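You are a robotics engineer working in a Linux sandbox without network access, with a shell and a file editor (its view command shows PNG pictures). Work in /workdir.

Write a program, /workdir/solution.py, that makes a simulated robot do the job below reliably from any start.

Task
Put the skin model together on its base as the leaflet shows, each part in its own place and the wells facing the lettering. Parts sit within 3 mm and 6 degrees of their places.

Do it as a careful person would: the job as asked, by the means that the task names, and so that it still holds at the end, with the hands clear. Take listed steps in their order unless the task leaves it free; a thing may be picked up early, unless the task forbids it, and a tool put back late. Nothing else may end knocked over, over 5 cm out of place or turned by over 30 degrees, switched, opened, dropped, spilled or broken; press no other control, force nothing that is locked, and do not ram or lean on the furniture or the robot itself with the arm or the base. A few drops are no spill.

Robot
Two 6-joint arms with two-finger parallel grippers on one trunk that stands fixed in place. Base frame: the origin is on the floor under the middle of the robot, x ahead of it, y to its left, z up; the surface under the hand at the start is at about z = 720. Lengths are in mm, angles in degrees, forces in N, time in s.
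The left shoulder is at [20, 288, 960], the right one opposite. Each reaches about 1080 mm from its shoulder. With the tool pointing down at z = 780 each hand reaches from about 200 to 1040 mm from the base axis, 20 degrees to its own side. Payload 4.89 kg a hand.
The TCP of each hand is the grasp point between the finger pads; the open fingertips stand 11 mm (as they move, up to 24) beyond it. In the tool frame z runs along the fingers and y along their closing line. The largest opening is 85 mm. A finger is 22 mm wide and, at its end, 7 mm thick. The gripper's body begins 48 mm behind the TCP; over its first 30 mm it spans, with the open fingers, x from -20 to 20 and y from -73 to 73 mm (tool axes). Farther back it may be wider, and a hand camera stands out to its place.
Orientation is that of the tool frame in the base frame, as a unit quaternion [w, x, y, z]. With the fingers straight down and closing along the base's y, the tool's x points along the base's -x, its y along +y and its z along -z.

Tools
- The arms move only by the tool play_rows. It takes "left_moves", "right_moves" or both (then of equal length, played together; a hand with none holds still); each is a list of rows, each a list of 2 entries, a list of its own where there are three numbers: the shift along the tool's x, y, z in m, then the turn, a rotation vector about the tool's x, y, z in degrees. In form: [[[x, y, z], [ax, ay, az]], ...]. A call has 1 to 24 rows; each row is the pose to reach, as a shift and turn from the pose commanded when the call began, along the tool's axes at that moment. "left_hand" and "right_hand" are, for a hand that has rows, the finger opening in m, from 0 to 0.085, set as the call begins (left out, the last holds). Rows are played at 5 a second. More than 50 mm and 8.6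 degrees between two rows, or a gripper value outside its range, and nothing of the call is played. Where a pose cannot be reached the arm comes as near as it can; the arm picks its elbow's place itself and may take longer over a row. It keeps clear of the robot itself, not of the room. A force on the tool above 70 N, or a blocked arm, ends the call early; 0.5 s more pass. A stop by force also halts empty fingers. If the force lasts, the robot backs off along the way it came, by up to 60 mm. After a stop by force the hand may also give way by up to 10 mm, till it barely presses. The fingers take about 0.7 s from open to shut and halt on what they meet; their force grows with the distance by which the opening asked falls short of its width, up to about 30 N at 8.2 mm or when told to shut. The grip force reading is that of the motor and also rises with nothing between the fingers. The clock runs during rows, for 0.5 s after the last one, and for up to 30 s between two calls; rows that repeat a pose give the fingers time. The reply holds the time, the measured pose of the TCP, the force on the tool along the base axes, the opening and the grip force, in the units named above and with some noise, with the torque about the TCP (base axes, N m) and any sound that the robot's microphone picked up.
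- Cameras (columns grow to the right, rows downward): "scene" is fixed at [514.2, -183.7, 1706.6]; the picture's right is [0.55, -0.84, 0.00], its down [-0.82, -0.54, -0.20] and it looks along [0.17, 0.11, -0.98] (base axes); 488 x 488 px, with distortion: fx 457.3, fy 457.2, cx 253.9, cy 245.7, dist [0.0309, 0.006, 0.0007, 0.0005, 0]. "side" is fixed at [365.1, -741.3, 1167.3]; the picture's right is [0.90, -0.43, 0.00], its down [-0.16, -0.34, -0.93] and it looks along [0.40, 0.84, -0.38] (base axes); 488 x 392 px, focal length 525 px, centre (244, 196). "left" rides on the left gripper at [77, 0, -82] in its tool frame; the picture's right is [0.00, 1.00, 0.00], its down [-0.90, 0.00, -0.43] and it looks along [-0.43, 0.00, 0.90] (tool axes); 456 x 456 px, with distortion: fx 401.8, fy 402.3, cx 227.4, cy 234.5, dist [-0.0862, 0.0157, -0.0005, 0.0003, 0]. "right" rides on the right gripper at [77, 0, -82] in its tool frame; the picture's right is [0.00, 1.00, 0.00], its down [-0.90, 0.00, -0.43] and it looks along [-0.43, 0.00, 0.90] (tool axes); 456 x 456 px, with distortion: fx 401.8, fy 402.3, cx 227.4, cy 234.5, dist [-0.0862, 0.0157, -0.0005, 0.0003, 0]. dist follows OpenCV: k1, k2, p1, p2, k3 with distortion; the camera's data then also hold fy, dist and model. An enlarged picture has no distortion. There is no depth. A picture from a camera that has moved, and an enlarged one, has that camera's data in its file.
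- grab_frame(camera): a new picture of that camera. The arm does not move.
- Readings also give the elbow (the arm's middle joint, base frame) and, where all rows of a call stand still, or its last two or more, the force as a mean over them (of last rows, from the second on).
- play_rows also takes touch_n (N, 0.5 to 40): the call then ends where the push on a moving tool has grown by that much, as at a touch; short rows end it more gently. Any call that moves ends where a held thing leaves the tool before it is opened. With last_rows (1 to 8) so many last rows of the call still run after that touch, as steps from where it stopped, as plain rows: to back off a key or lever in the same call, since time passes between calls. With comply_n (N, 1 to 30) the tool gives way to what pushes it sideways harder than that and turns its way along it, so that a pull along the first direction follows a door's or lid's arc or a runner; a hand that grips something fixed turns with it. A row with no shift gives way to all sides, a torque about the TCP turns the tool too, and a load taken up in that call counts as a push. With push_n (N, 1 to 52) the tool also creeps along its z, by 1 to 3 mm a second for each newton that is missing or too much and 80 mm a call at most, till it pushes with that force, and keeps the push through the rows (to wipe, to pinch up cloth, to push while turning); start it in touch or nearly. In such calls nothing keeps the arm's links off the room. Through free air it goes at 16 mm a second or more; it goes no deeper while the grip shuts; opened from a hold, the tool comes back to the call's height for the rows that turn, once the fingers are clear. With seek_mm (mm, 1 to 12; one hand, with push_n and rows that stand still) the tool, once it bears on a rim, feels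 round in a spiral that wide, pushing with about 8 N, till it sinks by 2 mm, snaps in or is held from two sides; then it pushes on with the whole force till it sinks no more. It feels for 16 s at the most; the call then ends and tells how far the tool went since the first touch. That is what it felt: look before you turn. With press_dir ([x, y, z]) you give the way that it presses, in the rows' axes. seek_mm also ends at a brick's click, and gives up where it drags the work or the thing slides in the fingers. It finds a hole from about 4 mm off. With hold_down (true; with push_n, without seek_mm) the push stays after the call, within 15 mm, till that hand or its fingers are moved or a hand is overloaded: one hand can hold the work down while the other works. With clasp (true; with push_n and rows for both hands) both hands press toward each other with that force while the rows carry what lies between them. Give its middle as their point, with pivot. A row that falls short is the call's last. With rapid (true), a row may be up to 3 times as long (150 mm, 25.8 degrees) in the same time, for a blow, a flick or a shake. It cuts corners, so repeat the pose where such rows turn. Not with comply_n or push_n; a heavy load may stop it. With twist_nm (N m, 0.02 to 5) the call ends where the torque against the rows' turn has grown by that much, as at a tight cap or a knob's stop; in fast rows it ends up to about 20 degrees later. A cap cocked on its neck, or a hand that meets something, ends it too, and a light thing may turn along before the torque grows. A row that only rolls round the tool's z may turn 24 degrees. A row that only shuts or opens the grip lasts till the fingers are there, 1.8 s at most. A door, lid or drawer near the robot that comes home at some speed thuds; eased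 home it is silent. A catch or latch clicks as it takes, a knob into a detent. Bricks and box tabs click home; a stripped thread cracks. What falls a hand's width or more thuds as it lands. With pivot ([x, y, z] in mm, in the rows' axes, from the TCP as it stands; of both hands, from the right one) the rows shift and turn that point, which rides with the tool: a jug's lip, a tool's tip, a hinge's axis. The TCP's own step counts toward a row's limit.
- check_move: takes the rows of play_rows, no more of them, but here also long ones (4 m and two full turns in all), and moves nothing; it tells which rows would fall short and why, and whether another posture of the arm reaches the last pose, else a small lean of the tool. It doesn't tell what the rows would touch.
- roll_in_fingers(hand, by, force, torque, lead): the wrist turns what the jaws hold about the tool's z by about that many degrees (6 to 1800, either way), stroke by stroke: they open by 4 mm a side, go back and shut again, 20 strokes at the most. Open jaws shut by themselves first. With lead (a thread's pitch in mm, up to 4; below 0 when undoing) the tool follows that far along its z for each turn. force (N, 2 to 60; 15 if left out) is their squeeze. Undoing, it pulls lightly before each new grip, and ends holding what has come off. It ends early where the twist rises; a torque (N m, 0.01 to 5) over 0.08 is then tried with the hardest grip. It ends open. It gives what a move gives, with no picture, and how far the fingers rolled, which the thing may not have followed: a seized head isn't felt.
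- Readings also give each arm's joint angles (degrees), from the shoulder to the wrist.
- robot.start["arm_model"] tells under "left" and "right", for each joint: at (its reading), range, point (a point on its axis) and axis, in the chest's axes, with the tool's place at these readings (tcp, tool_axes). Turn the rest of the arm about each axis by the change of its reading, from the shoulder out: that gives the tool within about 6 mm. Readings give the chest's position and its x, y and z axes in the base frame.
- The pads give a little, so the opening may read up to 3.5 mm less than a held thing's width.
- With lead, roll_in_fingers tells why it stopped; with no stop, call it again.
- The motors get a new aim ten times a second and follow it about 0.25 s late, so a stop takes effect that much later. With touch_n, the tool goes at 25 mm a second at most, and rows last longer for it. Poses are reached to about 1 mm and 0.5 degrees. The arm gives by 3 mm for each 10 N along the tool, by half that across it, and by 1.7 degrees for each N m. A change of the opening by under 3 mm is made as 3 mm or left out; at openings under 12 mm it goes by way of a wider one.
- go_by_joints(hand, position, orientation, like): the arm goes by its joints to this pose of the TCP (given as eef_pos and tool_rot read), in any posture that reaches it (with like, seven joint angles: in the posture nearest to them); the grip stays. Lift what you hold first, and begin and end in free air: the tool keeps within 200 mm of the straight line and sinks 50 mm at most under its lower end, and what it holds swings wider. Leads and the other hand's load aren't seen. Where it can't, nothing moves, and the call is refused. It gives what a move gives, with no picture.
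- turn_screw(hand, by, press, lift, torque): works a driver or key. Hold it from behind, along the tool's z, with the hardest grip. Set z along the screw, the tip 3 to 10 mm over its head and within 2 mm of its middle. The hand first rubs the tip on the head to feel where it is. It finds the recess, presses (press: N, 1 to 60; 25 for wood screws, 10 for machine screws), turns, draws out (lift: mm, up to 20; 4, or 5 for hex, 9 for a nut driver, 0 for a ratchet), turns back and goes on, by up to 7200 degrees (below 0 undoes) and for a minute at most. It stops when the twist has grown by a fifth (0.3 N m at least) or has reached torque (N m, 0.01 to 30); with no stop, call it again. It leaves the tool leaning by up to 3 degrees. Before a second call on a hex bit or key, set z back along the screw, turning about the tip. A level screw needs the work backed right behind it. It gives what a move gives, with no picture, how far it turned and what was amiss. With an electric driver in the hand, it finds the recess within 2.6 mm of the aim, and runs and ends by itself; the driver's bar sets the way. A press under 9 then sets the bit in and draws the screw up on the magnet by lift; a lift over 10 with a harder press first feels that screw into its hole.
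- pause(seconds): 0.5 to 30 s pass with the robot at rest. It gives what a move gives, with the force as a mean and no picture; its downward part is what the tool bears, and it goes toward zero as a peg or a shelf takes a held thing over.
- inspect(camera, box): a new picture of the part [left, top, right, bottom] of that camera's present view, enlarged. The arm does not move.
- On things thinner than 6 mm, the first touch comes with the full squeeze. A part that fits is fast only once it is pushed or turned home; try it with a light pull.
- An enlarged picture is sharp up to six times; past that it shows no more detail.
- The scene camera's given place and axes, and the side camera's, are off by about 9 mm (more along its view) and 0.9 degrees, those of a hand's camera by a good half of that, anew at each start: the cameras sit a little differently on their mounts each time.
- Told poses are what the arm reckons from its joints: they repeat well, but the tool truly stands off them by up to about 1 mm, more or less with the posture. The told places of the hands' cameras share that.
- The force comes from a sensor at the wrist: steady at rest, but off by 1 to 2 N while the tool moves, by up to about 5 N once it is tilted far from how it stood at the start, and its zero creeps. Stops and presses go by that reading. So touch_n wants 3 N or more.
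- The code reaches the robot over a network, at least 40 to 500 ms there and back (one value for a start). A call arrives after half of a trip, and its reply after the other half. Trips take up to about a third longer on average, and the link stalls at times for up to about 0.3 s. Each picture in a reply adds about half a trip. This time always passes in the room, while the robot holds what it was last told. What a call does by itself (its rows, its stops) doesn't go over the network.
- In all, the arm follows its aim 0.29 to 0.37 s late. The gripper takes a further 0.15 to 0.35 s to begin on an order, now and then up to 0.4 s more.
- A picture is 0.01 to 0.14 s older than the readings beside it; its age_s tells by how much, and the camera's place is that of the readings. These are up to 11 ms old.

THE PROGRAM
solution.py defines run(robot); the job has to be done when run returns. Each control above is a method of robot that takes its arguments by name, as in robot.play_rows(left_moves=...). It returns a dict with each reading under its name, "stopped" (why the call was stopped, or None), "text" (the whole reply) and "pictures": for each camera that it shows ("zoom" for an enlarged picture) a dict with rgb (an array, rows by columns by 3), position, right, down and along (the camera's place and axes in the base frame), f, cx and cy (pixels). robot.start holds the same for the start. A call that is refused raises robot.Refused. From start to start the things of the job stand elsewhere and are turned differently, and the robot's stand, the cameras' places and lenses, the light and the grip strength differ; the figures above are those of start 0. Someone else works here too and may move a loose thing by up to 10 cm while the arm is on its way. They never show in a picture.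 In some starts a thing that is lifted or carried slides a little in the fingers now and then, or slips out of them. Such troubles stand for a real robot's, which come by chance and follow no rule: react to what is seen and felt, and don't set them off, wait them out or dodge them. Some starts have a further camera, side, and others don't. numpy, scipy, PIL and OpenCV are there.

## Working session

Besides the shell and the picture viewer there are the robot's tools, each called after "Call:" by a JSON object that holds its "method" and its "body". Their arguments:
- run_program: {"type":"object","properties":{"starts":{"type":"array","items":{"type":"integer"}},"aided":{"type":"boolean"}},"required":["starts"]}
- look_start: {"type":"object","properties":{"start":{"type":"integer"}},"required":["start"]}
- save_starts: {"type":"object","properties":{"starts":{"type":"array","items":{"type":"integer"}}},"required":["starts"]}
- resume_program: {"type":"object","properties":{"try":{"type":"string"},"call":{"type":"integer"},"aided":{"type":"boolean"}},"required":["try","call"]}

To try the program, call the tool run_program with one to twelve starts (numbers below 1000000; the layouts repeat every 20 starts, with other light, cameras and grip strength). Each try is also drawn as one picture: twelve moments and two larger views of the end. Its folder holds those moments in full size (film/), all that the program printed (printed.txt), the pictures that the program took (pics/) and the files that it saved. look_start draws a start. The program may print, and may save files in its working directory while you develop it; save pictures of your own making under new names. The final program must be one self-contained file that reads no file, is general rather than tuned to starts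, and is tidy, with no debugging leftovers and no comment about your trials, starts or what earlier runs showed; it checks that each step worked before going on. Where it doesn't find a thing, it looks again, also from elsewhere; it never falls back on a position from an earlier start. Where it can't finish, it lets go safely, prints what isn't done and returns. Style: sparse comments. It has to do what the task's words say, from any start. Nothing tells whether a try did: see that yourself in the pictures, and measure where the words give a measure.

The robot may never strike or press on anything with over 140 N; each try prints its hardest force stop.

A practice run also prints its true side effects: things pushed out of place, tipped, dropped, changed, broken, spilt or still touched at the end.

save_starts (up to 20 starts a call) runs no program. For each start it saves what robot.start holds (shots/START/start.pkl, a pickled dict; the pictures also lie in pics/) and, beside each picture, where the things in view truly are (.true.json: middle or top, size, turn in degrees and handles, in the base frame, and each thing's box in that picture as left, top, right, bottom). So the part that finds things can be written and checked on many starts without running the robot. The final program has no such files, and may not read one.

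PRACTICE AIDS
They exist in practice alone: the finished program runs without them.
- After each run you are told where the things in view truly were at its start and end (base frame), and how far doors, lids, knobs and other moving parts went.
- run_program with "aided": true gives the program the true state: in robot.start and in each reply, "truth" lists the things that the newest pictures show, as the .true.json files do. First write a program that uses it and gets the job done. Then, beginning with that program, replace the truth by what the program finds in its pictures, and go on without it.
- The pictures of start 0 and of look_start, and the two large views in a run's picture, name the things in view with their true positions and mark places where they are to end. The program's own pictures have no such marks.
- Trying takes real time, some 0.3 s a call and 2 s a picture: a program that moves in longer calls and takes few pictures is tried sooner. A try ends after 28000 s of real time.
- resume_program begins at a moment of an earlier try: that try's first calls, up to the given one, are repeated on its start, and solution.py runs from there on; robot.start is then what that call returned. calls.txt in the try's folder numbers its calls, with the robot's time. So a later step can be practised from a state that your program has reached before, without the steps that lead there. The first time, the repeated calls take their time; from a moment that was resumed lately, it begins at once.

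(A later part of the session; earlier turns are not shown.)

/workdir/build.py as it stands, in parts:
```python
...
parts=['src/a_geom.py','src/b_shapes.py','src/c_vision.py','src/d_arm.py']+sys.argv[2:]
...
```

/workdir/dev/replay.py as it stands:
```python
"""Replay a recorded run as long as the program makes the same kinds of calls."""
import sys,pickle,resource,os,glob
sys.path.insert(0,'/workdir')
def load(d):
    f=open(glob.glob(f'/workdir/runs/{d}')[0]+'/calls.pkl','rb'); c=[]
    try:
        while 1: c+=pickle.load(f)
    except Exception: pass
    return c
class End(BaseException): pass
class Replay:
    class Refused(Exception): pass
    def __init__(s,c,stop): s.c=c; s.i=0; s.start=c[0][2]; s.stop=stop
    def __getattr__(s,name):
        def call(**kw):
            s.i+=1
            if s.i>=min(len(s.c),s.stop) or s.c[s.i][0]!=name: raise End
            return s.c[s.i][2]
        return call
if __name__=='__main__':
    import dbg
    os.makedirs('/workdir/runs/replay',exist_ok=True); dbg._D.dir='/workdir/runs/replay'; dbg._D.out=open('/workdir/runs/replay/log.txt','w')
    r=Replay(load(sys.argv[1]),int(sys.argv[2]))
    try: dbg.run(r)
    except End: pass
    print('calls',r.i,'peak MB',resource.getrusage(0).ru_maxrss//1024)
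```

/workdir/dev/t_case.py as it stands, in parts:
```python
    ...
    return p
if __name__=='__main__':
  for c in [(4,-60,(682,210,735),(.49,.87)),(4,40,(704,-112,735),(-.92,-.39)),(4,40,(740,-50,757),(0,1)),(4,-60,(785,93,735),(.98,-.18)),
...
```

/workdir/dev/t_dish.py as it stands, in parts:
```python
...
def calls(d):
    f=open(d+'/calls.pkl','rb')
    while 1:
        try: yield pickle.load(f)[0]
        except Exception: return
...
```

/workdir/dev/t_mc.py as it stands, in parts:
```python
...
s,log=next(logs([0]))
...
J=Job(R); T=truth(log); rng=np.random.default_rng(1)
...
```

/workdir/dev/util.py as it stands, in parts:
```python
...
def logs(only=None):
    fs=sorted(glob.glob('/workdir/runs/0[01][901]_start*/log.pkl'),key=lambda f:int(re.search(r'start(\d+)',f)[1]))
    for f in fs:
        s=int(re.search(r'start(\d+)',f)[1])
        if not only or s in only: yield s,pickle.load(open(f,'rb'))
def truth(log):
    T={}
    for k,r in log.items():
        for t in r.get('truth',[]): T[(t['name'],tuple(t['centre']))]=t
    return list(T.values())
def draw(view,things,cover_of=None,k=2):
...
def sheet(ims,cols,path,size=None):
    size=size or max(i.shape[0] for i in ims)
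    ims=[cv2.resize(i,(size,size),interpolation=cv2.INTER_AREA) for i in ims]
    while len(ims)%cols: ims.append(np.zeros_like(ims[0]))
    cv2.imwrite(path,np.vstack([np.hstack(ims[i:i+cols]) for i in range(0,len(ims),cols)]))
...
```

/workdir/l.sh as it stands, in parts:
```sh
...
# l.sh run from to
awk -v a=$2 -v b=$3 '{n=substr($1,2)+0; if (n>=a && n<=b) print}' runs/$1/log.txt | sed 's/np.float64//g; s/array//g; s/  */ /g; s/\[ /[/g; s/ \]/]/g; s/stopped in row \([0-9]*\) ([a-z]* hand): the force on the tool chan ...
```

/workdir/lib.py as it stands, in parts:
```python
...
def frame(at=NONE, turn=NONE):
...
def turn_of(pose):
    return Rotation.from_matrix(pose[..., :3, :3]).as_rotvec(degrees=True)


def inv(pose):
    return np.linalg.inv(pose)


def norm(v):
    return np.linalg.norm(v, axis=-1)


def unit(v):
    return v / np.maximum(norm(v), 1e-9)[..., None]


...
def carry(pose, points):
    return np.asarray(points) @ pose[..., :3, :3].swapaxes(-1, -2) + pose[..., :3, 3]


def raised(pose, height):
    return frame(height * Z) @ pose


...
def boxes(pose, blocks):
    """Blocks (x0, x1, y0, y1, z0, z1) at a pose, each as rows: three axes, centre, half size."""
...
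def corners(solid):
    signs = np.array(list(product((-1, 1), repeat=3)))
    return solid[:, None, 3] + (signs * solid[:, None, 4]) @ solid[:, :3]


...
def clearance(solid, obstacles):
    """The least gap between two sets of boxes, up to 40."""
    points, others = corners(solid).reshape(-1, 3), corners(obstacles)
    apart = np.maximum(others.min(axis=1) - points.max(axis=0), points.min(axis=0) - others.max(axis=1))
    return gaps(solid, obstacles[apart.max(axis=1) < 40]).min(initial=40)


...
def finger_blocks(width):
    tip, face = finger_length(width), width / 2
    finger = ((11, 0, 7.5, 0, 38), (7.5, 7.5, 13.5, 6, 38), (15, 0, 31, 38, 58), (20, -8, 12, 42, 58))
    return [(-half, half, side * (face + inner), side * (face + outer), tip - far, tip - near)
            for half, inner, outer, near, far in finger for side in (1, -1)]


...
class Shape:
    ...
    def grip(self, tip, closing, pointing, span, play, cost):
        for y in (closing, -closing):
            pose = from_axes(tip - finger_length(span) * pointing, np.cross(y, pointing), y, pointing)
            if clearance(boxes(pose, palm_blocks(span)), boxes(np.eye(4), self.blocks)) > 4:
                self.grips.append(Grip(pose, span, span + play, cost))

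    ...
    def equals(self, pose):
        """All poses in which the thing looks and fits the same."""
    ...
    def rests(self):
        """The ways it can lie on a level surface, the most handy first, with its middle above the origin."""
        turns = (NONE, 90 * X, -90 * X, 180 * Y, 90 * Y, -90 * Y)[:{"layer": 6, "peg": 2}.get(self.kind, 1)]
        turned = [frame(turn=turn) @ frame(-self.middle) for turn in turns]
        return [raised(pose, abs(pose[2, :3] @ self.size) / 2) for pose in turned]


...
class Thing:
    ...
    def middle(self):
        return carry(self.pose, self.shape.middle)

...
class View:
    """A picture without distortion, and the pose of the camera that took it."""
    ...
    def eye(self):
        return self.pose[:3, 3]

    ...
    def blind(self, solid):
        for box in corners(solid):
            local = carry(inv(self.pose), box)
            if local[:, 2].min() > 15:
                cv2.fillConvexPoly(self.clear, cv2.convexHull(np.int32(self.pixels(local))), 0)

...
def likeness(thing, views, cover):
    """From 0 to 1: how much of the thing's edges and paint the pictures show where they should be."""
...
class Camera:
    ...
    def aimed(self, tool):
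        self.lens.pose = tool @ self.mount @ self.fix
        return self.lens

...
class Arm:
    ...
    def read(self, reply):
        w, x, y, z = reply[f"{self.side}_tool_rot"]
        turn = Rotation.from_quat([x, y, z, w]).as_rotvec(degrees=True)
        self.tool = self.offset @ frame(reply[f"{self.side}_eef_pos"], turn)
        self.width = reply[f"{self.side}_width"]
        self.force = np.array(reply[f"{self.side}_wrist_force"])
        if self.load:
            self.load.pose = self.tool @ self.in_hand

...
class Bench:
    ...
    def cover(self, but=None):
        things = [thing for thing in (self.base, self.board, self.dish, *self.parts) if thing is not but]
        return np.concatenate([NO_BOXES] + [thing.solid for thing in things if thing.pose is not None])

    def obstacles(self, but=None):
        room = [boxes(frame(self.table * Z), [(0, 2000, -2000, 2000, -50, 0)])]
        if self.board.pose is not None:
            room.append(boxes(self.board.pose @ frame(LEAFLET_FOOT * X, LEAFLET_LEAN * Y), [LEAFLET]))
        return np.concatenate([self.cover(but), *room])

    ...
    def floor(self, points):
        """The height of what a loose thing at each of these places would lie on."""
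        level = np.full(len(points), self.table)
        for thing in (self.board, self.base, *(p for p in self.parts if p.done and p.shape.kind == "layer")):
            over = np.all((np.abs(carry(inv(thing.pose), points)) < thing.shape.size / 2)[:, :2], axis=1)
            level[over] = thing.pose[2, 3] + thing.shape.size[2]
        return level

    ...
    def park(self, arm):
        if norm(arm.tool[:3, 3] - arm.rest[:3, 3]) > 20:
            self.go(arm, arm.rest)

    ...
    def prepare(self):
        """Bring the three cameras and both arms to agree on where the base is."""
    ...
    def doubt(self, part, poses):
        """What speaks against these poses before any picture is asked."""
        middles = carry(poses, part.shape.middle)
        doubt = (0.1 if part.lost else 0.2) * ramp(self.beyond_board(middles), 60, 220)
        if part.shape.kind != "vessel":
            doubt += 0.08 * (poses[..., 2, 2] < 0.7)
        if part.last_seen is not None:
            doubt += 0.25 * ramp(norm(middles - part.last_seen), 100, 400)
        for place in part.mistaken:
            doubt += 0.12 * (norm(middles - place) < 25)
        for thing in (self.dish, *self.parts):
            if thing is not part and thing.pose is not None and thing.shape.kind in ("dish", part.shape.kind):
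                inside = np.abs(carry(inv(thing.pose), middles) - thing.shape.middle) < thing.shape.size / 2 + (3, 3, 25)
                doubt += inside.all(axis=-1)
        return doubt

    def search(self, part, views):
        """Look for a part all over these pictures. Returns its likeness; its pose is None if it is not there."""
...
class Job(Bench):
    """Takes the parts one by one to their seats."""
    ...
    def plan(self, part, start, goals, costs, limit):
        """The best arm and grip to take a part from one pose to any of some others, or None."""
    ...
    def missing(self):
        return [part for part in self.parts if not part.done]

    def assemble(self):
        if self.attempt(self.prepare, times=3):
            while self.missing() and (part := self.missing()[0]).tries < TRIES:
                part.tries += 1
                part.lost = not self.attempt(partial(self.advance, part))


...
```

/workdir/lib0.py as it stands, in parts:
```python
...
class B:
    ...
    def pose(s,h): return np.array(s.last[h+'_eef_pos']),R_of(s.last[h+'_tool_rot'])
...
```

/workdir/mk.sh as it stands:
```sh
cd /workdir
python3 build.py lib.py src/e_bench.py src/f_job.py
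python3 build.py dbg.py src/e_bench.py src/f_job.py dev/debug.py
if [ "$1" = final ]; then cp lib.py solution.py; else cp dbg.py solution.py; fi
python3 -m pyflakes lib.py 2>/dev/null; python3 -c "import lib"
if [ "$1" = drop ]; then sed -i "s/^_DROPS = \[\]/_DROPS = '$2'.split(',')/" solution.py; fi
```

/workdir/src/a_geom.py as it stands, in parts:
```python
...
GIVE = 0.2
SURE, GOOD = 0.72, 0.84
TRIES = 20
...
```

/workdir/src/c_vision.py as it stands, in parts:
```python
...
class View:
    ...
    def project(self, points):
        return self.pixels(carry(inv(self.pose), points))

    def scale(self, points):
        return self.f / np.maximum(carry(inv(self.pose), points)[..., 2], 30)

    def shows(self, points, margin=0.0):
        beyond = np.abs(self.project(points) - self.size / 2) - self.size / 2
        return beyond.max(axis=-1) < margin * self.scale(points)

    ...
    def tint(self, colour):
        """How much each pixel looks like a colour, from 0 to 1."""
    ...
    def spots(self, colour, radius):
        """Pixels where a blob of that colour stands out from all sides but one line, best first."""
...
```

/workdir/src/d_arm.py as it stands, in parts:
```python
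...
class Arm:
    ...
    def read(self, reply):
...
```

```bash
cd /workdir && sed -i 's|size / 2 + (3, 3, 25)|size / 2 + 3|' src/e_bench.py && sh mk.sh && cat > dev/t_find.py <<'EOF'
"""t_find.py run partindex lastx lasty calls... : search in recorded pictures"""
from replay import *
import lib,time
from lib import *
np.set_printoptions(precision=2,suppress=True,linewidth=200)
N={'fat layer':'fat layer','dermis':'dermis layer','epidermis':'epidermis layer','artery':'model artery','vein':'model vein','sweat gland':'sweat gland','nerve ending':'nerve ending'}
c=load(sys.argv[1]); r=Replay(c,999); J=Job(r); J.prepare()
k=int(sys.argv[2]); p=J.parts[k]
for q in J.parts[:k]: q.pose=q.goal; q.done=True
def view(n):
    name=c[n][1]['camera']; cam={'scene':J.scene,'left':J.arms[0].camera,'right':J.arms[1].camera}[name]
    v=View(c[n][2]['pictures']['zoom'],cam.gains)
    if cam.arm: v.told=cam.arm.offset@v.told
    v.pose=v.told@cam.fix
    if cam.arm: v.blind(boxes(v.told@inv(cam.mount),finger_blocks(85)))
    return v
for a in sys.argv[5:]:
    ns=[int(x) for x in a.split(',')]
    if c[ns[0]][1]['camera']=='scene': ns=range(ns[0]-5,ns[0]+1)
    vs=[view(n) for n in ns]; p.pose=None; p.lost=True; p.last_seen=np.array([float(sys.argv[3]),float(sys.argv[4]),740]); t0=time.time()
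    s=J.search(p,vs)
    print(a,'%.2f'%s,p.pose is not None and (p.middle.round(),p.pose[2,2].round(2),round(likeness(p,vs,J.cover(p)),2)),{(tuple(t['centre']),t['tilt']) for n in ns for t in c[n][2]['truth'] if t['name']==N.get(p.name,'hair follicle')},'%.0fs'%(time.time()-t0))
EOF
cd dev; (python3 t_find.py 021_start77 5 692 169 287 293 331 334 334,337 365 > /tmp/a.txt; python3 t_find.py 021_start77 5 650 -428 641 643 738 530 310 576 >> /tmp/a.txt) & python3 t_find.py 021_start82 6 665 218 367 401 629 632 > /tmp/b.txt; wait; cat /tmp/a.txt /tmp/b.txt | sed 's/np.float64//g; s/array//g'
```

```text
287 0.40 (([ 646., -423.,  742.]), (0.86), np.float32(0.68)) {((638.0, 283.0, 727.0), 90)} 3s
293 0.39 (([ 705., -443.,  741.]), (0.87), np.float32(0.68)) {((638.0, 283.0, 727.0), 90)} 4s
331 0.71 (([626., 278., 741.]), (0.87), np.float32(0.75)) {((638.0, 283.0, 727.0), 90)} 1s
334 0.82 (([640., 283., 727.]), (-0.01), np.float32(0.94)) {((638.0, 283.0, 727.0), 90)} 1s
334,337 0.84 (([640., 283., 727.]), (-0.01), np.float32(0.96)) {((638.0, 283.0, 727.0), 90)} 3s
365 0.72 (([634., 281., 732.]), (0.96), np.float32(0.78)) {((638.0, 283.0, 727.0), 90)} 1s
641 0.68 (([ 645., -420.,  721.]), (0.41), np.float32(0.82)) {((638.0, 283.0, 727.0), 90)} 1s
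643 0.74 (([ 704., -448.,  728.]), (-0.0), np.float32(0.87)) {((638.0, 283.0, 727.0), 90)} 1s
738 0.72 (([ 643., -417.,  740.]), (0.82), np.float32(0.75)) {((638.0, 283.0, 727.0), 90)} 1s
530 0.71 (([ 643., -426.,  725.]), (0.7), np.float32(0.77)) {((638.0, 283.0, 727.0), 90)} 1s
310 0.69 (([ 708., -451.,  726.]), (0.02), np.float32(0.82)) {((638.0, 283.0, 727.0), 90)} 1s
576 0.35 (([ 932., -426.,  714.]), (0.08), np.float32(0.64)) {((638.0, 283.0, 727.0), 90)} 2s
367 0.56 (([607., 253., 761.]), (0.87), np.float32(0.56)) {((660.0, -185.0, 762.0), 0), ((651.0, 254.0, 762.0), 30)} 6s
401 0.58 (([608., 195., 753.]), (0.89), np.float32(0.62)) {((660.0, -185.0, 762.0), 0), ((651.0, 254.0, 762.0), 30)} 8s
629 0.81 (([655., 255., 759.]), (0.86), np.float32(0.85)) {((660.0, -185.0, 762.0), 0), ((651.0, 254.0, 762.0), 30)} 2s
632 0.84 (([651., 254., 761.]), (0.87), np.float32(0.86)) {((660.0, -185.0, 762.0), 0), ((651.0, 254.0, 762.0), 30)} 2s
```

```bash
cd /workdir/dev; cat >> t_find.py <<'EOF'
    if os.environ.get('PIC'):
        from util import draw,sheet
        t=np.array(eval(os.environ['PIC'])); ims=[]
        for v in vs:
            if v.shows(t):
                col,rad,_=p.shape.anchors[0]; sp=v.spots(col,rad*v.scale(t)); print(v.project(t),sp[:9].tolist())
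                ims+=[draw(v,[p],J.cover,1),cv2.cvtColor((v.tint(col)*255).astype(np.uint8),cv2.COLOR_GRAY2BGR)]
        sheet(ims[:2],2,'/workdir/v/a.png')
EOF
python3 t_find.py 021_start77 5 650 -428 641,643 527,530 307,310 736,738 576,579 | sed 's/np.float[0-9]*//g; s/array//g; s/{.*//' & PIC="(638,283,727)" python3 t_find.py 021_start77 5 692 169 331 287 | sed 's/np.float[0-9]*//g; s/array//g'; wait
```

```text
331 0.71 (([626., 278., 741.]), (0.87), (0.75)) {((638.0, 283.0, 727.0), 90)} 1s
[326.2  261.84] [[327, 258], [402, 278], [451, 309], [364, 337], [375, 365], [450, 277], [355, 309], [336, 362], [352, 360]]
287 0.40 (([ 646., -423.,  742.]), (0.86), (0.68)) {((638.0, 283.0, 727.0), 90)} 3s
[  3.44 191.64] [[7, 200]]
641,643 0.72 (([ 707., -448.,  726.]), (-0.0), (0.85)) 
527,530 0.63 (([ 648., -425.,  726.]), (0.01), (0.75)) 
307,310 0.56 (([ 708., -451.,  726.]), (0.02), (0.7)) 
736,738 0.54 (([ 714., -449.,  719.]), (0.02), (0.67)) 
576,579 0.40 (([ 927., -455.,  722.]), (0.01), (0.68)) 
```

View /workdir/v/a.png

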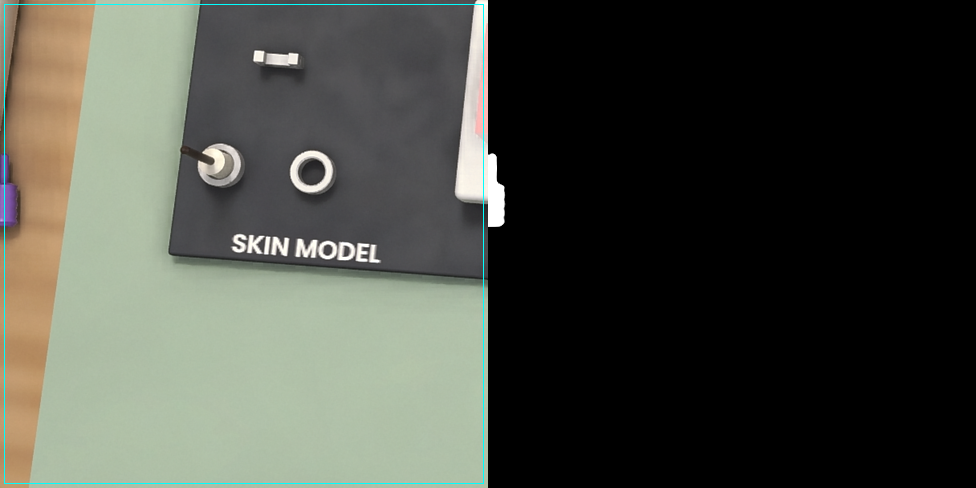

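```bash
cd /workdir; python3 - <<'EOF'
import glob,re,collections,numpy as np
S=collections.defaultdict(list)
for f in glob.glob('runs/01[7-9]*/log.txt')+glob.glob('runs/02*/log.txt'):
    last=None
    for l in open(f):
        m=re.search(r'\[(\d+) .*examine ([a-z ]+) (\d\.\d\d)',l)
        if m: last=m
        elif 'plan_to_seat' in l and last: S[last[2].replace('left ','').replace('right ','')].append((float(last[3]),f[14:16]+':'+last[1])); last=None
for k,v in S.items(): print(k,len(v),' '.join(f'{a}({b})' for a,b in sorted(v)[:7]))
EOF
cat > dev/t_dry.py <<'EOF'
"""Kinematic dry run with perfect sight: t_dry.py seed count"""
from util import *
import lib, types
from collections import Counter
N={'fat layer': 'fat layer', 'dermis': 'dermis layer', 'epidermis': 'epidermis layer', 'artery': 'model artery', 'vein': 'model vein', 'sweat gland': 'sweat gland', 'nerve ending': 'nerve ending'}
L=[(s,log['start'],truth(log)) for s,log in logs()]
class Fake:
    class Refused(Exception): pass
    def __init__(s,start): s.start=start; s.n=0
    def play_rows(s,**k):
        s.n+=1; arm=s.J.arms['right_moves' in k]; side=arm.side; rows=np.array(k[side+'_moves'])
        P=frame(rows[:,0]*1000,rows[:,1]); Q=np.concatenate([np.eye(4)[None],P]); d=inv(Q[:-1])@Q[1:]
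        assert norm(d[:,:3,3]).max()<50 and norm(turn_of(d)).max()<8.6
        T=arm.aim@P[-1]; w=k.get(side+'_hand',arm.width/1000)*1000
        if s.span: w=max(w,s.span)
        x,y,z,q=Rotation.from_matrix(T[:3,:3]).as_quat()
        return {side+'_tool_rot':[q,x,y,z],side+'_eef_pos':T[:3,3],side+'_width':w,side+'_wrist_force':[0,0,0],'stopped':None}
lib.likeness=lambda *a:1; lib.settle=lambda *a:1
class Dry(Job):
    def prepare(s):
        for a in s.arms: s.park(a)
    def look(s,cam,pts=None): return types.SimpleNamespace(eye=cam.aimed(cam.arm.tool).eye.copy())
    def measure(s,p,*a): return 1
    def sight(s,*a): return []
    def check_load(s,*a): pass
    def find(s,p): pass
    def take(s,p,plan):
        s.robot.span=plan.grip.span; s.steps.append('take'); Job.take(s,p,plan)
    def shove(s,p,push):
        s.robot.span=0; s.steps.append('shove'); Job.shove(s,p,push); s.land(p)
    def land(s,p):
        low=corners(boxes(p.shape.equals(p.pose)[0],p.shape.blocks))[...,2].min(); p.pose=raised(p.pose,s.floor(p.middle[None])[0]-low)
    def put_down(s,arm,goal):
        p=arm.load; Job.put_down(s,arm,goal); p.pose=goal
    def attempt(s,step,times=1):
        try: step(); return True
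        except Setback as e:
            s.notes.append(str(e)); return False
def one(seed):
    rng=np.random.default_rng(seed); s,start,T=L[seed%len(L)]
    R=Fake(start); R.span=0; J=R.J=Dry(R); J.notes=[]; J.steps=[]
    by=np.mean([t['centre'][1] for t in T if t['name'].startswith('model')])
    J.base.pose=frame((705,by,728)); J.board.pose=frame((765,by,720)); J.dish.pose=frame((700,by+435,720))
    hairs=sorted([t for t in T if t['name']=='hair follicle'],key=lambda t:t['centre'][1])
    for p in J.parts:
        t=[t for t in T if t['name']==N[p.name]][0] if p.name in N else hairs['left' in p.name]
        p.pose=frame(t['centre']+rng.normal(size=3)*(.5,.5,0),(t['yaw']+(90 if p.shape.kind=='layer' else 0))*Z)@frame(turn=t['tilt']*X)@frame(-p.shape.middle)
    was={}
    for p in J.parts:
        if rng.random()<(0 if seed<len(L) else 0.3):
            old=p.pose; c=p.middle; drop=rng.random()<0.5
            for _ in range(30):
                at=c+unit(rng.normal(size=3)*(X+Y))*rng.uniform(20,100); at[2]=J.floor(at[None])[0]
                rest=p.shape.rests()[int(drop and p.shape.kind=='peg')]
                p.pose=frame(at,(turn_of(old)[2]+(rng.uniform(0,360) if p.shape.kind=='peg' else rng.normal()*(40 if drop else 12)))*Z)@rest
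                if clearance(boxes(raised(p.pose,0.5),p.shape.blocks),J.obstacles(p))>0: break
            else: p.pose=old
        was[p.name]=p.pose
    lib.TRIES=7; t0=time.time(); J.assemble(); ok=J.attempt(J.clear_hands); m=J.missing()
    if m or J.notes or not ok:
        print(seed,'by',by,'FAIL '+m[0].name if m else 'ok',m and ((carry(was[m[0].name],m[0].shape.middle)-by*Y).round(),turn_of(was[m[0].name]).round()),dict(Counter(J.notes)),'%.0fs'%(time.time()-t0),flush=True)
    return J
if __name__=='__main__':
    a,n=int(sys.argv[1]),int(sys.argv[2]); t0=time.time()
    for seed in range(a,a+n): one(seed)
    print('done',a,n,len(L),'%.0fs'%(time.time()-t0))
EOF
cd dev; (timeout 550 python3 t_dry.py 0 30 & timeout 550 python3 t_dry.py 30 30; wait) | sed 's/array//g'
```

```text
fat layer 42 0.92(62:42) 0.95(80:68) 0.96(66:40) 0.96(66:56) 0.96(87:66) 0.97(63:39) 0.97(65:41)
artery 36 0.92(75:73) 0.93(87:252) 0.94(62:77) 0.94(74:73) 0.95(60:67) 0.95(61:77) 0.95(62:74)
vein 37 0.86(66:116) 0.87(63:97) 0.87(64:97) 0.87(71:99) 0.88(68:103) 0.88(73:104) 0.89(67:98)
dermis 49 0.92(71:126) 0.95(73:131) 0.96(87:327) 0.97(60:195) 0.97(77:145) 0.97(80:190) 0.97(80:342)
sweat gland 79 0.69(62:227) 0.69(76:568) 0.85(66:173) 0.85(85:352) 0.87(85:310) 0.87(85:435) 0.88(61:205)
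nerve ending 61 0.57(69:276) 0.58(69:293) 0.58(69:364) 0.59(69:313) 0.59(69:345) 0.6(69:242) 0.6(69:261)
hair 110 0.42(74:504) 0.54(74:533) 0.56(74:563) 0.56(74:629) 0.62(74:482) 0.65(74:654) 0.68(74:441)
epidermis 52 0.9(73:468) 0.9(77:996) 0.91(71:283) 0.92(61:375) 0.92(65:278) 0.93(72:317) 0.94(65:292)
done 0 30 23 197s
54 by 40.0 FAIL epidermis (([724.,  -7., 756.]), ([  0.,   0., -53.])) {'there is no way to take the epidermis': 7} 10s
done 30 30 23 263s
```

```bash
cd /workdir; sed -i 's/^SURE, GOOD = 0.72, 0.84/SURE, GOOD = 0.76, 0.84/' src/a_geom.py; sed -i 's/if clearance(boxes(raised(p.pose,0.5),p.shape.blocks),J.obstacles(p))>0: break/if at[2]<735 and clearance(boxes(raised(p.pose,0.5),p.shape.blocks),J.obstacles(p))>0: break/' dev/t_dry.py; python3 - <<'EOF'
import glob,re
for f in sorted(glob.glob('runs/021*/log.txt')):
    L=open(f).read().split('\n')
    for i,l in enumerate(L):
        if 'plan_to_roll' in l and 'None' not in l:
            num=lambda s:[round(float(x)) for x in re.findall(r'-?\d+\.\d*',s)]
            n=num(l.split('plan_to_roll')[1]); before=num(L[i-1].split(' at ')[1])[:3] if ' at ' in L[i-1] else None
            out=[f[14:16],l.split()[4],'at',before,'first',n[:3],'last',n[3:5],'tilt',n[7]]
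            for m in L[i+1:i+30]:
                if ' play ' in m: v=num(m); out+=['|',v[:3],'Fz',v[5]] if v[2]<790 else []
                if 'examine' in m: out+=['after',num(m.split(' at ')[1])[:3]]; break
            print(*out)
EOF
```

```text
77 gland at None first [578, -127, 753] last [574, -150] tilt 0 | [578, -128, 758] Fz 2 | [576, -141, 758] Fz 4 after [566, -130, 729]
77 ending at None first [640, -428, 753] last [642, -405] tilt 0 | [640, -428, 756] Fz 1 | [642, -405, 756] Fz 0 after [663, -430, 754]
77 ending at None first [633, 275, 754] last [637, 252] tilt 0 | [633, 275, 757] Fz 1 | [637, 253, 756] Fz 0 after [632, 275, 731]
82 gland at None first [582, -10, 753] last [578, -32] tilt 0 | [582, -9, 758] Fz 2 | [581, -16, 758] Fz 2 after [594, -13, 729]
82 hair at None first [690, -96, 760] last [688, -119] tilt 0 | [690, -96, 775] Fz 1 | [690, -96, 765] Fz 2 | [689, -109, 765] Fz 3 after [712, -103, 735]
84 gland at None first [713, -242, 752] last [714, -219] tilt 0 | [714, -242, 757] Fz 1 | [714, -229, 757] Fz 3 after [723, -238, 729]
84 hair at None first [681, -123, 761] last [702, -114] tilt 16 | [681, -123, 782] Fz 0 | [681, -123, 765] Fz 1 | [701, -115, 763] Fz 0 after [686, -144, 733]
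84 hair at None first [536, 136, 752] last [553, 120] tilt 0 | [536, 136, 758] Fz 1 | [542, 130, 758] Fz 2 after [520, 119, 727]
88 gland at None first [686, 72, 846] last [664, 79] tilt -16 after [700, 83, 817]
88 ending at None first [589, 393, 754] last [566, 394] tilt -16 | [590, 393, 755] Fz 3 | [566, 394, 756] Fz 0 after [602, 402, 724]
```

```bash
cd /workdir; sh mk.sh drop "dermis,artery,sweat gland,nerve ending,left hair,epidermis"; cd dev; mkdir -p /tmp/dry; nohup python3 t_dry.py 60 200 > /tmp/dry/a.txt 2>&1 &
```

```text
(no output)
```

Call:
{"method": "run_program", "body": {"starts": [79,80,89,90,92,93], "aided": true}}

```text
start 79: the program ran to its end; ended at 1001 s after 509 calls; force stops 0; side effects: none; picture: runs/022_start79/film.png
truly, at the start (base frame, mm): fat layer middle [873.0, 239.0, 741.0], turned 89.0 degrees; dermis layer middle [898.0, -3.0, 746.0], turned 93.0 degrees; epidermis layer middle [801.0, 40.0, 734.0], turned -90.0 degrees; model artery middle [750.0, 240.0, 742.0], turned -90.0 degrees; model vein middle [750.0, -160.0, 742.0], turned -90.0 degrees; hair follicle middle [660.0, 265.0, 762.0], turned -90.0 degrees; sweat gland middle [682.0, -81.0, 751.0], turned 71.0 degrees; nerve ending middle [647.0, 179.0, 748.0], turned 20.0 degrees; hair follicle middle [660.0, -185.0, 762.0], turned -90.0 degrees; yellow toner plug middle [642.0, -284.0, 726.0], turned 90.0 degrees; yellow toner plug middle [702.0, -306.0, 726.0], turned 90.0 degrees; purple toner plug middle [642.0, -327.0, 726.0], turned 90.0 degrees; purple toner plug middle [702.0, -348.0, 726.0], turned 90.0 degrees; red toner plug middle [642.0, -369.0, 726.0], turned 90.0 degrees; red toner plug middle [702.0, -390.0, 726.0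], turned 90.0 degrees; orange toner plug middle [642.0, -412.0, 726.0], turned 90.0 degrees
truly, at the end (base frame, mm): fat layer middle [705.0, 40.0, 763.0], turned -90.0 degrees; dermis layer middle [705.0, 40.0, 794.0], turned -90.0 degrees; epidermis layer middle [705.0, 40.0, 818.0], turned -90.0 degrees; model artery middle [705.0, 56.0, 776.0], turned -90.0 degrees; model vein middle [704.0, 24.0, 776.0], turned -90.0 degrees; hair follicle middle [683.0, 82.0, 822.0], turned -96.0 degrees; sweat gland middle [683.0, 55.0, 811.0], turned 78.0 degrees; nerve ending middle [683.0, 26.0, 808.0], turned -71.0 degrees; hair follicle middle [683.0, -2.0, 822.0], turned -30.0 degrees; green toner plug middle [642.0, -497.0, 726.0], turned 90.0 degrees; blue toner plug middle [642.0, -454.0, 726.0], turned 90.0 degrees; orange toner plug middle [642.0, -412.0, 726.0], turned 90.0 degrees; red toner plug middle [642.0, -369.0, 726.0], turned 90.0 degrees; purple toner plug middle [642.0, -327.0, 726.0], turned 90.0 degrees; purple face towel middle [700.0, 476.0, 743.0], its own corners [[628.0, 554.0, 728.0], [622.0, 397.0, 739.0], [764.0, 405.0, 753.0], [716.0, 532.0, 763.0]], 29% lying open; white towel dish middle [700.0, 475.0, 740.0], turned -90.0 degrees
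Setback: test drop of the dermis.
Setback: test drop of the sweat gland.
Setback: test drop of the nerve ending.
Setback: test drop of the left hair.
Setback: the epidermis slipped out of the fingers.
The skin model is put together.

start 80: the program ran to its end; ended at 2527 s after 1232 calls; force stops 0; side effects: none; picture: runs/022_start80/film.png
truly, at the start (base frame, mm): fat layer middle [870.0, 120.0, 741.0], turned -90.0 degrees; dermis layer middle [900.0, -180.0, 746.0], turned -88.0 degrees; epidermis layer middle [801.0, -10.0, 734.0], turned -90.0 degrees; model artery middle [750.0, 190.0, 742.0], turned -90.0 degrees; model vein middle [750.0, -210.0, 742.0], turned -90.0 degrees; hair follicle middle [660.0, 215.0, 762.0], turned -90.0 degrees; sweat gland middle [663.0, -299.0, 743.0], turned 109.0 degrees; nerve ending middle [653.0, 270.0, 740.0], turned -69.0 degrees; hair follicle middle [660.0, -235.0, 762.0], turned -90.0 degrees; purple toner plug middle [642.0, -377.0, 726.0], turned 90.0 degrees; yellow toner plug middle [642.0, -334.0, 726.0], turned 90.0 degrees; red toner plug middle [642.0, -419.0, 726.0], turned 90.0 degrees; orange toner plug middle [642.0, -462.0, 726.0], turned 90.0 degrees; skin model base middle [705.0, -10.0, 776.0], turned -90.0 degrees; blue toner plug middle [642.0, -504.0, 726.0], turned 90.0 degrees; yellow toner plug middle [702.0, -356.0, 726.0], turned 90.0 degrees
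truly, at the end (base frame, mm): fat layer middle [705.0, -10.0, 763.0], turned -90.0 degrees; dermis layer middle [705.0, -10.0, 794.0], turned -90.0 degrees; epidermis layer middle [705.0, -10.0, 818.0], turned -90.0 degrees; model artery middle [705.0, 6.0, 776.0], turned -90.0 degrees; model vein middle [706.0, -26.0, 776.0], turned -90.0 degrees; hair follicle middle [683.0, 32.0, 822.0], turned -33.0 degrees; sweat gland middle [683.0, 3.0, 811.0], turned -165.0 degrees; nerve ending middle [683.0, -24.0, 808.0], turned 48.0 degrees; hair follicle middle [683.0, -53.0, 822.0], turned -14.0 degrees; orange toner plug middle [642.0, -462.0, 726.0], turned 90.0 degrees; blue toner plug middle [642.0, -504.0, 726.0], turned 90.0 degrees; red toner plug middle [642.0, -419.0, 726.0], turned 90.0 degrees; green toner plug middle [642.0, -547.0, 726.0], turned 90.0 degrees; purple toner plug middle [642.0, -377.0, 726.0], turned 90.0 degrees; yellow toner plug middle [642.0, -334.0, 726.0], turned 90.0 degrees; purple face towel middle [700.0, 426.0, 743.0], its own corners [[628.0, 504.0, 728.0], [622.0, 347.0, 739.0], [764.0, 355.0, 753.0], [716.0, 482.0, 763.0]], 29% lying open
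Setback: test drop of the artery.
Setback: test drop of the dermis.
Setback: test drop of the nerve ending.
Setback: test drop of the left hair.
Setback: test drop of the epidermis.
Setback: the sweat gland is not where it was seen.
Setback: the sweat gland is not where it was seen.
Setback: the sweat gland is not where it was seen.
Setback: the sweat gland is not where it was seen.
Setback: the sweat gland is not where it was seen.
Setback: the sweat gland is not where it was seen.
Setback: the sweat gland is not where it was seen.
Setback: the sweat gland is not where it was seen.
Setback: the sweat gland is not to be seen.
Setback: the sweat gland is not where it was seen.
Setback: the sweat gland is not to be seen.
Setback: the sweat gland is not to be seen.
Setback: the sweat gland is not to be seen.
Setback: the sweat gland is not to be seen.
Setback: the sweat gland is not where it was seen.
Setback: the sweat gland is not to be seen.
Setback: the sweat gland is not to be seen.
Not in place: sweat gland, nerve ending, left hair, right hair, epidermis.

start 89: the program ran to its end; ended at 2484 s after 1139 calls; force stops 0; side effects: none; picture: runs/022_start89/film.png
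truly, at the start (base frame, mm): fat layer middle [870.0, 220.0, 741.0], turned -90.0 degrees; dermis layer middle [882.0, 21.0, 746.0], turned -81.0 degrees; epidermis layer middle [801.0, 90.0, 734.0], turned -90.0 degrees; model artery middle [750.0, 290.0, 742.0], turned -90.0 degrees; model vein middle [750.0, -110.0, 742.0], turned -90.0 degrees; hair follicle middle [660.0, 315.0, 762.0], turned -90.0 degrees; sweat gland middle [677.0, -199.0, 727.0], turned 0.0 degrees; nerve ending middle [631.0, 348.0, 740.0], turned -169.0 degrees; hair follicle middle [660.0, -135.0, 762.0], turned -90.0 degrees; purple toner plug middle [642.0, -277.0, 726.0], turned 90.0 degrees; yellow toner plug middle [642.0, -234.0, 726.0], turned 90.0 degrees; red toner plug middle [642.0, -319.0, 726.0], turned 90.0 degrees; yellow toner plug middle [702.0, -256.0, 726.0], turned 90.0 degrees; orange toner plug middle [642.0, -362.0, 726.0], turned 90.0 degrees; purple toner plug middle [702.0, -298.0, 726.0], turned 90.0 degrees; red toner plug middle [702.0, -340.0, 726.0], turned 90.0 degrees
truly, at the end (base frame, mm): fat layer middle [705.0, 90.0, 763.0], turned -90.0 degrees; dermis layer middle [705.0, 90.0, 794.0], turned -90.0 degrees; epidermis layer middle [801.0, 90.0, 734.0], turned -90.0 degrees; model artery middle [705.0, 106.0, 776.0], turned 90.0 degrees; model vein middle [705.0, 74.0, 776.0], turned -90.0 degrees; hair follicle middle [660.0, 315.0, 762.0], turned -90.0 degrees; sweat gland middle [683.0, 104.0, 811.0], turned 18.0 degrees; nerve ending middle [682.0, 76.0, 808.0], turned -100.0 degrees; hair follicle middle [660.0, -135.0, 762.0], turned -90.0 degrees; green toner plug middle [642.0, -447.0, 726.0], turned 90.0 degrees; blue toner plug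 middle [642.0, -404.0, 726.0], turned 90.0 degrees; orange toner plug middle [642.0, -362.0, 726.0], turned 90.0 degrees; red toner plug middle [642.0, -319.0, 726.0], turned 90.0 degrees; purple face towel middle [700.0, 526.0, 743.0], its own corners [[628.0, 604.0, 728.0], [622.0, 447.0, 739.0], [764.0, 455.0, 753.0], [716.0, 582.0, 763.0]], 29% lying open; white towel dish middle [700.0, 525.0, 740.0], turned -90.0 degrees; green toner plug middle [702.0, -468.0, 726.0], turned 90.0 degrees
Setback: test drop of the artery.
Setback: test drop of the nerve ending.
Setback: the nerve ending is not where it was seen.
Setback: the nerve ending is not where it was seen.
Setback: the nerve ending is not where it was seen.
Setback: the nerve ending is not where it was seen.
Setback: the nerve ending is not where it was seen.
Setback: the nerve ending is not where it was seen.
Setback: the nerve ending is not where it was seen.
Setback: the nerve ending is not where it was seen.
Setback: the nerve ending is not where it was seen.
Setback: the nerve ending is not where it was seen.
Setback: the nerve ending is not where it was seen.
Setback: the nerve ending is not where it was seen.
Setback: the nerve ending is not where it was seen.
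Setback: the nerve ending is not where it was seen.
Setback: the nerve ending is not where it was seen.
Setback: the nerve ending is not where it was seen.
Setback: the nerve ending is not where it was seen.
Setback: the nerve ending is not where it was seen.
Setback: the nerve ending is not where it was seen.
Not in place: nerve ending, left hair, right hair, epidermis.

start 90: the program ran to its end; ended at 1584 s after 781 calls; force stops 0; side effects: none; picture: runs/022_start90/film.png
truly, at the start (base frame, mm): fat layer middle [870.0, 170.0, 741.0], turned -90.0 degrees; dermis layer middle [870.0, -90.0, 746.0], turned -90.0 degrees; epidermis layer middle [801.0, 40.0, 734.0], turned -90.0 degrees; model artery middle [750.0, 240.0, 742.0], turned -90.0 degrees; model vein middle [750.0, -160.0, 742.0], turned -90.0 degrees; hair follicle middle [660.0, 265.0, 762.0], turned -90.0 degrees; sweat gland middle [676.0, -241.0, 743.0], turned 137.0 degrees; nerve ending middle [567.0, 314.0, 740.0], turned -53.0 degrees; hair follicle middle [660.0, -185.0, 762.0], turned -90.0 degrees; yellow toner plug middle [642.0, -284.0, 726.0], turned 90.0 degrees; purple toner plug middle [642.0, -327.0, 726.0], turned 90.0 degrees; red toner plug middle [642.0, -369.0, 726.0], turned 90.0 degrees; yellow toner plug middle [702.0, -306.0, 726.0], turned 90.0 degrees; skin model base middle [705.0, 40.0, 776.0], turned -90.0 degrees; purple toner plug middle [702.0, -348.0, 726.0], turned 90.0 degrees; orange toner plug middle [642.0, -412.0, 726.0], turned 90.0 degrees
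truly, at the end (base frame, mm): fat layer middle [705.0, 40.0, 763.0], turned -90.0 degrees; dermis layer middle [705.0, 40.0, 794.0], turned -90.0 degrees; epidermis layer middle [705.0, 40.0, 818.0], turned -90.0 degrees; model artery middle [708.0, 56.0, 776.0], turned -90.0 degrees; model vein middle [705.0, 24.0, 776.0], turned -90.0 degrees; hair follicle middle [683.0, 82.0, 822.0], turned 176.0 degrees; sweat gland middle [682.0, 54.0, 811.0], turned -163.0 degrees; nerve ending middle [682.0, 26.0, 808.0], turned -113.0 degrees; hair follicle middle [683.0, -3.0, 822.0], turned 110.0 degrees; green toner plug middle [642.0, -497.0, 726.0], turned 90.0 degrees; blue toner plug middle [642.0, -454.0, 726.0], turned 90.0 degrees; orange toner plug middle [642.0, -412.0, 726.0], turned 90.0 degrees; red toner plug middle [642.0, -369.0, 726.0], turned 90.0 degrees; purple toner plug middle [642.0, -327.0, 726.0], turned 90.0 degrees; purple face towel middle [700.0, 476.0, 743.0], its own corners [[628.0, 554.0, 728.0], [622.0, 397.0, 739.0], [764.0, 405.0, 753.0], [716.0, 532.0, 763.0]], 29% lying open; white towel dish middle [700.0, 475.0, 740.0], turned -90.0 degrees
Setback: test drop of the sweat gland.
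Setback: the nerve ending slipped out of the fingers.
Setback: the nerve ending slipped out of the fingers.
Setback: test drop of the nerve ending.
Setback: the nerve ending slipped out of the fingers.
Setback: the nerve ending slipped out of the fingers.
Setback: test drop of the left hair.
Setback: the right hair slipped out of the fingers.
Setback: test drop of the epidermis.
Setback: the epidermis slipped out of the fingers.
The skin model is put together.

start 92: the program ran to its end; ended at 2605 s after 1041 calls; force stops 0; side effects: none; picture: runs/022_start92/film.png
truly, at the start (base frame, mm): fat layer middle [870.0, 120.0, 741.0], turned -90.0 degrees; dermis layer middle [870.0, -140.0, 746.0], turned -90.0 degrees; epidermis layer middle [801.0, -10.0, 734.0], turned -90.0 degrees; model artery middle [750.0, 190.0, 742.0], turned -90.0 degrees; model vein middle [750.0, -210.0, 742.0], turned -90.0 degrees; hair follicle middle [660.0, 215.0, 762.0], turned -90.0 degrees; sweat gland middle [660.0, -185.0, 751.0], turned -90.0 degrees; nerve ending middle [588.0, 295.0, 740.0], turned -47.0 degrees; hair follicle middle [660.0, -235.0, 762.0], turned -90.0 degrees; red toner plug middle [642.0, -419.0, 726.0], turned 90.0 degrees; purple toner plug middle [642.0, -377.0, 726.0], turned 90.0 degrees; orange toner plug middle [642.0, -462.0, 726.0], turned 90.0 degrees; yellow toner plug middle [642.0, -334.0, 726.0], turned 90.0 degrees; blue toner plug middle [642.0, -504.0, 726.0], turned 90.0 degrees; purple toner plug middle [702.0, -398.0, 726.0], turned 90.0 degrees; red toner plug middle [702.0, -440.0, 726.0], turned 90.0 degrees
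truly, at the end (base frame, mm): fat layer middle [705.0, -10.0, 763.0], turned -90.0 degrees; dermis layer middle [705.0, -10.0, 794.0], turned -90.0 degrees; epidermis layer middle [803.0, 96.0, 734.0], turned -90.0 degrees; model artery middle [704.0, 6.0, 776.0], turned -90.0 degrees; model vein middle [705.0, -26.0, 776.0], turned -90.0 degrees; hair follicle middle [682.0, 32.0, 822.0], turned -141.0 degrees; sweat gland middle [682.0, 4.0, 811.0], turned 69.0 degrees; nerve ending middle [682.0, -24.0, 808.0], turned -99.0 degrees; hair follicle middle [681.0, -52.0, 822.0], turned 144.0 degrees; orange toner plug middle [642.0, -462.0, 726.0], turned 90.0 degrees; blue toner plug middle [642.0, -504.0, 726.0], turned 90.0 degrees; red toner plug middle [642.0, -419.0, 726.0], turned 90.0 degrees; green toner plug middle [642.0, -547.0, 726.0], turned 90.0 degrees; purple toner plug middle [642.0, -377.0, 726.0], turned 90.0 degrees; yellow toner plug middle [642.0, -334.0, 726.0], turned 90.0 degrees; purple face towel middle [700.0, 426.0, 743.0], its own corners [[628.0, 504.0, 728.0], [622.0, 347.0, 739.0], [764.0, 355.0, 753.0], [716.0, 482.0, 763.0]], 29% lying open
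Setback: test drop of the dermis.
Setback: test drop of the sweat gland.
Setback: the nerve ending slipped out of the fingers.
Setback: test drop of the left hair.
Setback: the right hair slipped out of the fingers.
Setback: the right hair is no longer where it was.
Setback: the right hair is no longer where it was.
Setback: the right hair is no longer where it was.
Setback: the right hair is no longer where it was.
Setback: the right hair is no longer where it was.
Setback: the right hair is no longer where it was.
Setback: the fingers did not close on the right hair.
Setback: the right hair is no longer where it was.
Setback: the fingers did not close on the right hair.
Setback: the right hair is not where it was seen.
Setback: the right hair is no longer where it was.
Setback: the right hair is not where it was seen.
Setback: the right hair is not where it was seen.
Setback: the right hair is not where it was seen.
Setback: the right hair is not where it was seen.
Setback: the right hair slipped out of the fingers.
Setback: test drop of the epidermis.
Not in place: right hair, epidermis.

start 93: the program ran to its end; ended at 2608 s after 1204 calls; force stops 0; side effects: skin nerve on the floor; picture: runs/022_start93/film.png
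truly, at the start (base frame, mm): fat layer middle [853.0, 222.0, 741.0], turned 107.0 degrees; dermis layer middle [870.0, -90.0, 746.0], turned -90.0 degrees; epidermis layer middle [801.0, 40.0, 734.0], turned -90.0 degrees; model artery middle [750.0, 240.0, 742.0], turned -90.0 degrees; model vein middle [750.0, -160.0, 742.0], turned -90.0 degrees; hair follicle middle [660.0, 265.0, 762.0], turned -90.0 degrees; sweat gland middle [659.0, -95.0, 751.0], turned -122.0 degrees; nerve ending middle [654.0, 159.0, 748.0], turned -11.0 degrees; hair follicle middle [660.0, -185.0, 762.0], turned -90.0 degrees; yellow toner plug middle [642.0, -284.0, 726.0], turned 90.0 degrees; purple toner plug middle [642.0, -327.0, 726.0], turned 90.0 degrees; red toner plug middle [642.0, -369.0, 726.0], turned 90.0 degrees; orange toner plug middle [642.0, -412.0, 726.0], turned 90.0 degrees; yellow toner plug middle [702.0, -306.0, 726.0], turned 90.0 degrees; purple toner plug middle [702.0, -348.0, 726.0], turned 90.0 degrees; red toner plug middle [702.0, -390.0, 726.0], turned 90.0 degrees
truly, at the end (base frame, mm): fat layer middle [705.0, 40.0, 763.0], turned -90.0 degrees; dermis layer middle [705.0, 41.0, 794.0], turned -90.0 degrees; epidermis layer middle [801.0, 40.0, 734.0], turned -90.0 degrees; model artery middle [705.0, 56.0, 776.0], turned -90.0 degrees; model vein middle [705.0, 24.0, 776.0], turned -90.0 degrees; hair follicle middle [660.0, 265.0, 762.0], turned -90.0 degrees; sweat gland middle [683.0, 55.0, 811.0], turned -78.0 degrees; nerve ending middle [574.0, 202.0, 7.0], turned 116.0 degrees; hair follicle middle [660.0, -185.0, 762.0], turned -90.0 degrees; green toner plug middle [642.0, -497.0, 726.0], turned 90.0 degrees; blue toner plug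 middle [642.0, -454.0, 726.0], turned 90.0 degrees; orange toner plug middle [642.0, -412.0, 726.0], turned 90.0 degrees; red toner plug middle [642.0, -369.0, 726.0], turned 90.0 degrees; purple toner plug middle [642.0, -327.0, 726.0], turned 90.0 degrees; purple face towel middle [700.0, 476.0, 743.0], its own corners [[628.0, 554.0, 728.0], [622.0, 397.0, 739.0], [764.0, 405.0, 753.0], [716.0, 532.0, 763.0]], 29% lying open; white towel dish middle [700.0, 475.0, 740.0], turned -90.0 degrees
Setback: test drop of the dermis.
Setback: the dermis is no longer where it was.
Setback: test drop of the nerve ending.
Setback: the nerve ending is not where it was seen.
Setback: the nerve ending is not where it was seen.
Setback: the nerve ending is not where it was seen.
Setback: the nerve ending is not where it was seen.
Setback: the nerve ending is not where it was seen.
Setback: the nerve ending is not where it was seen.
Setback: the nerve ending is not where it was seen.
Setback: the nerve ending is not where it was seen.
Setback: the nerve ending is not where it was seen.
Setback: the nerve ending is not where it was seen.
Setback: the nerve ending is not where it was seen.
Setback: the nerve ending is not where it was seen.
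Setback: the nerve ending is not where it was seen.
Setback: the nerve ending is not where it was seen.
Setback: the nerve ending is not where it was seen.
Setback: the nerve ending is not where it was seen.
Setback: the nerve ending is not where it was seen.
Setback: the nerve ending is not where it was seen.
Setback: the nerve ending is not where it was seen.
Not in place: nerve ending, left hair, right hair, epidermis.
```

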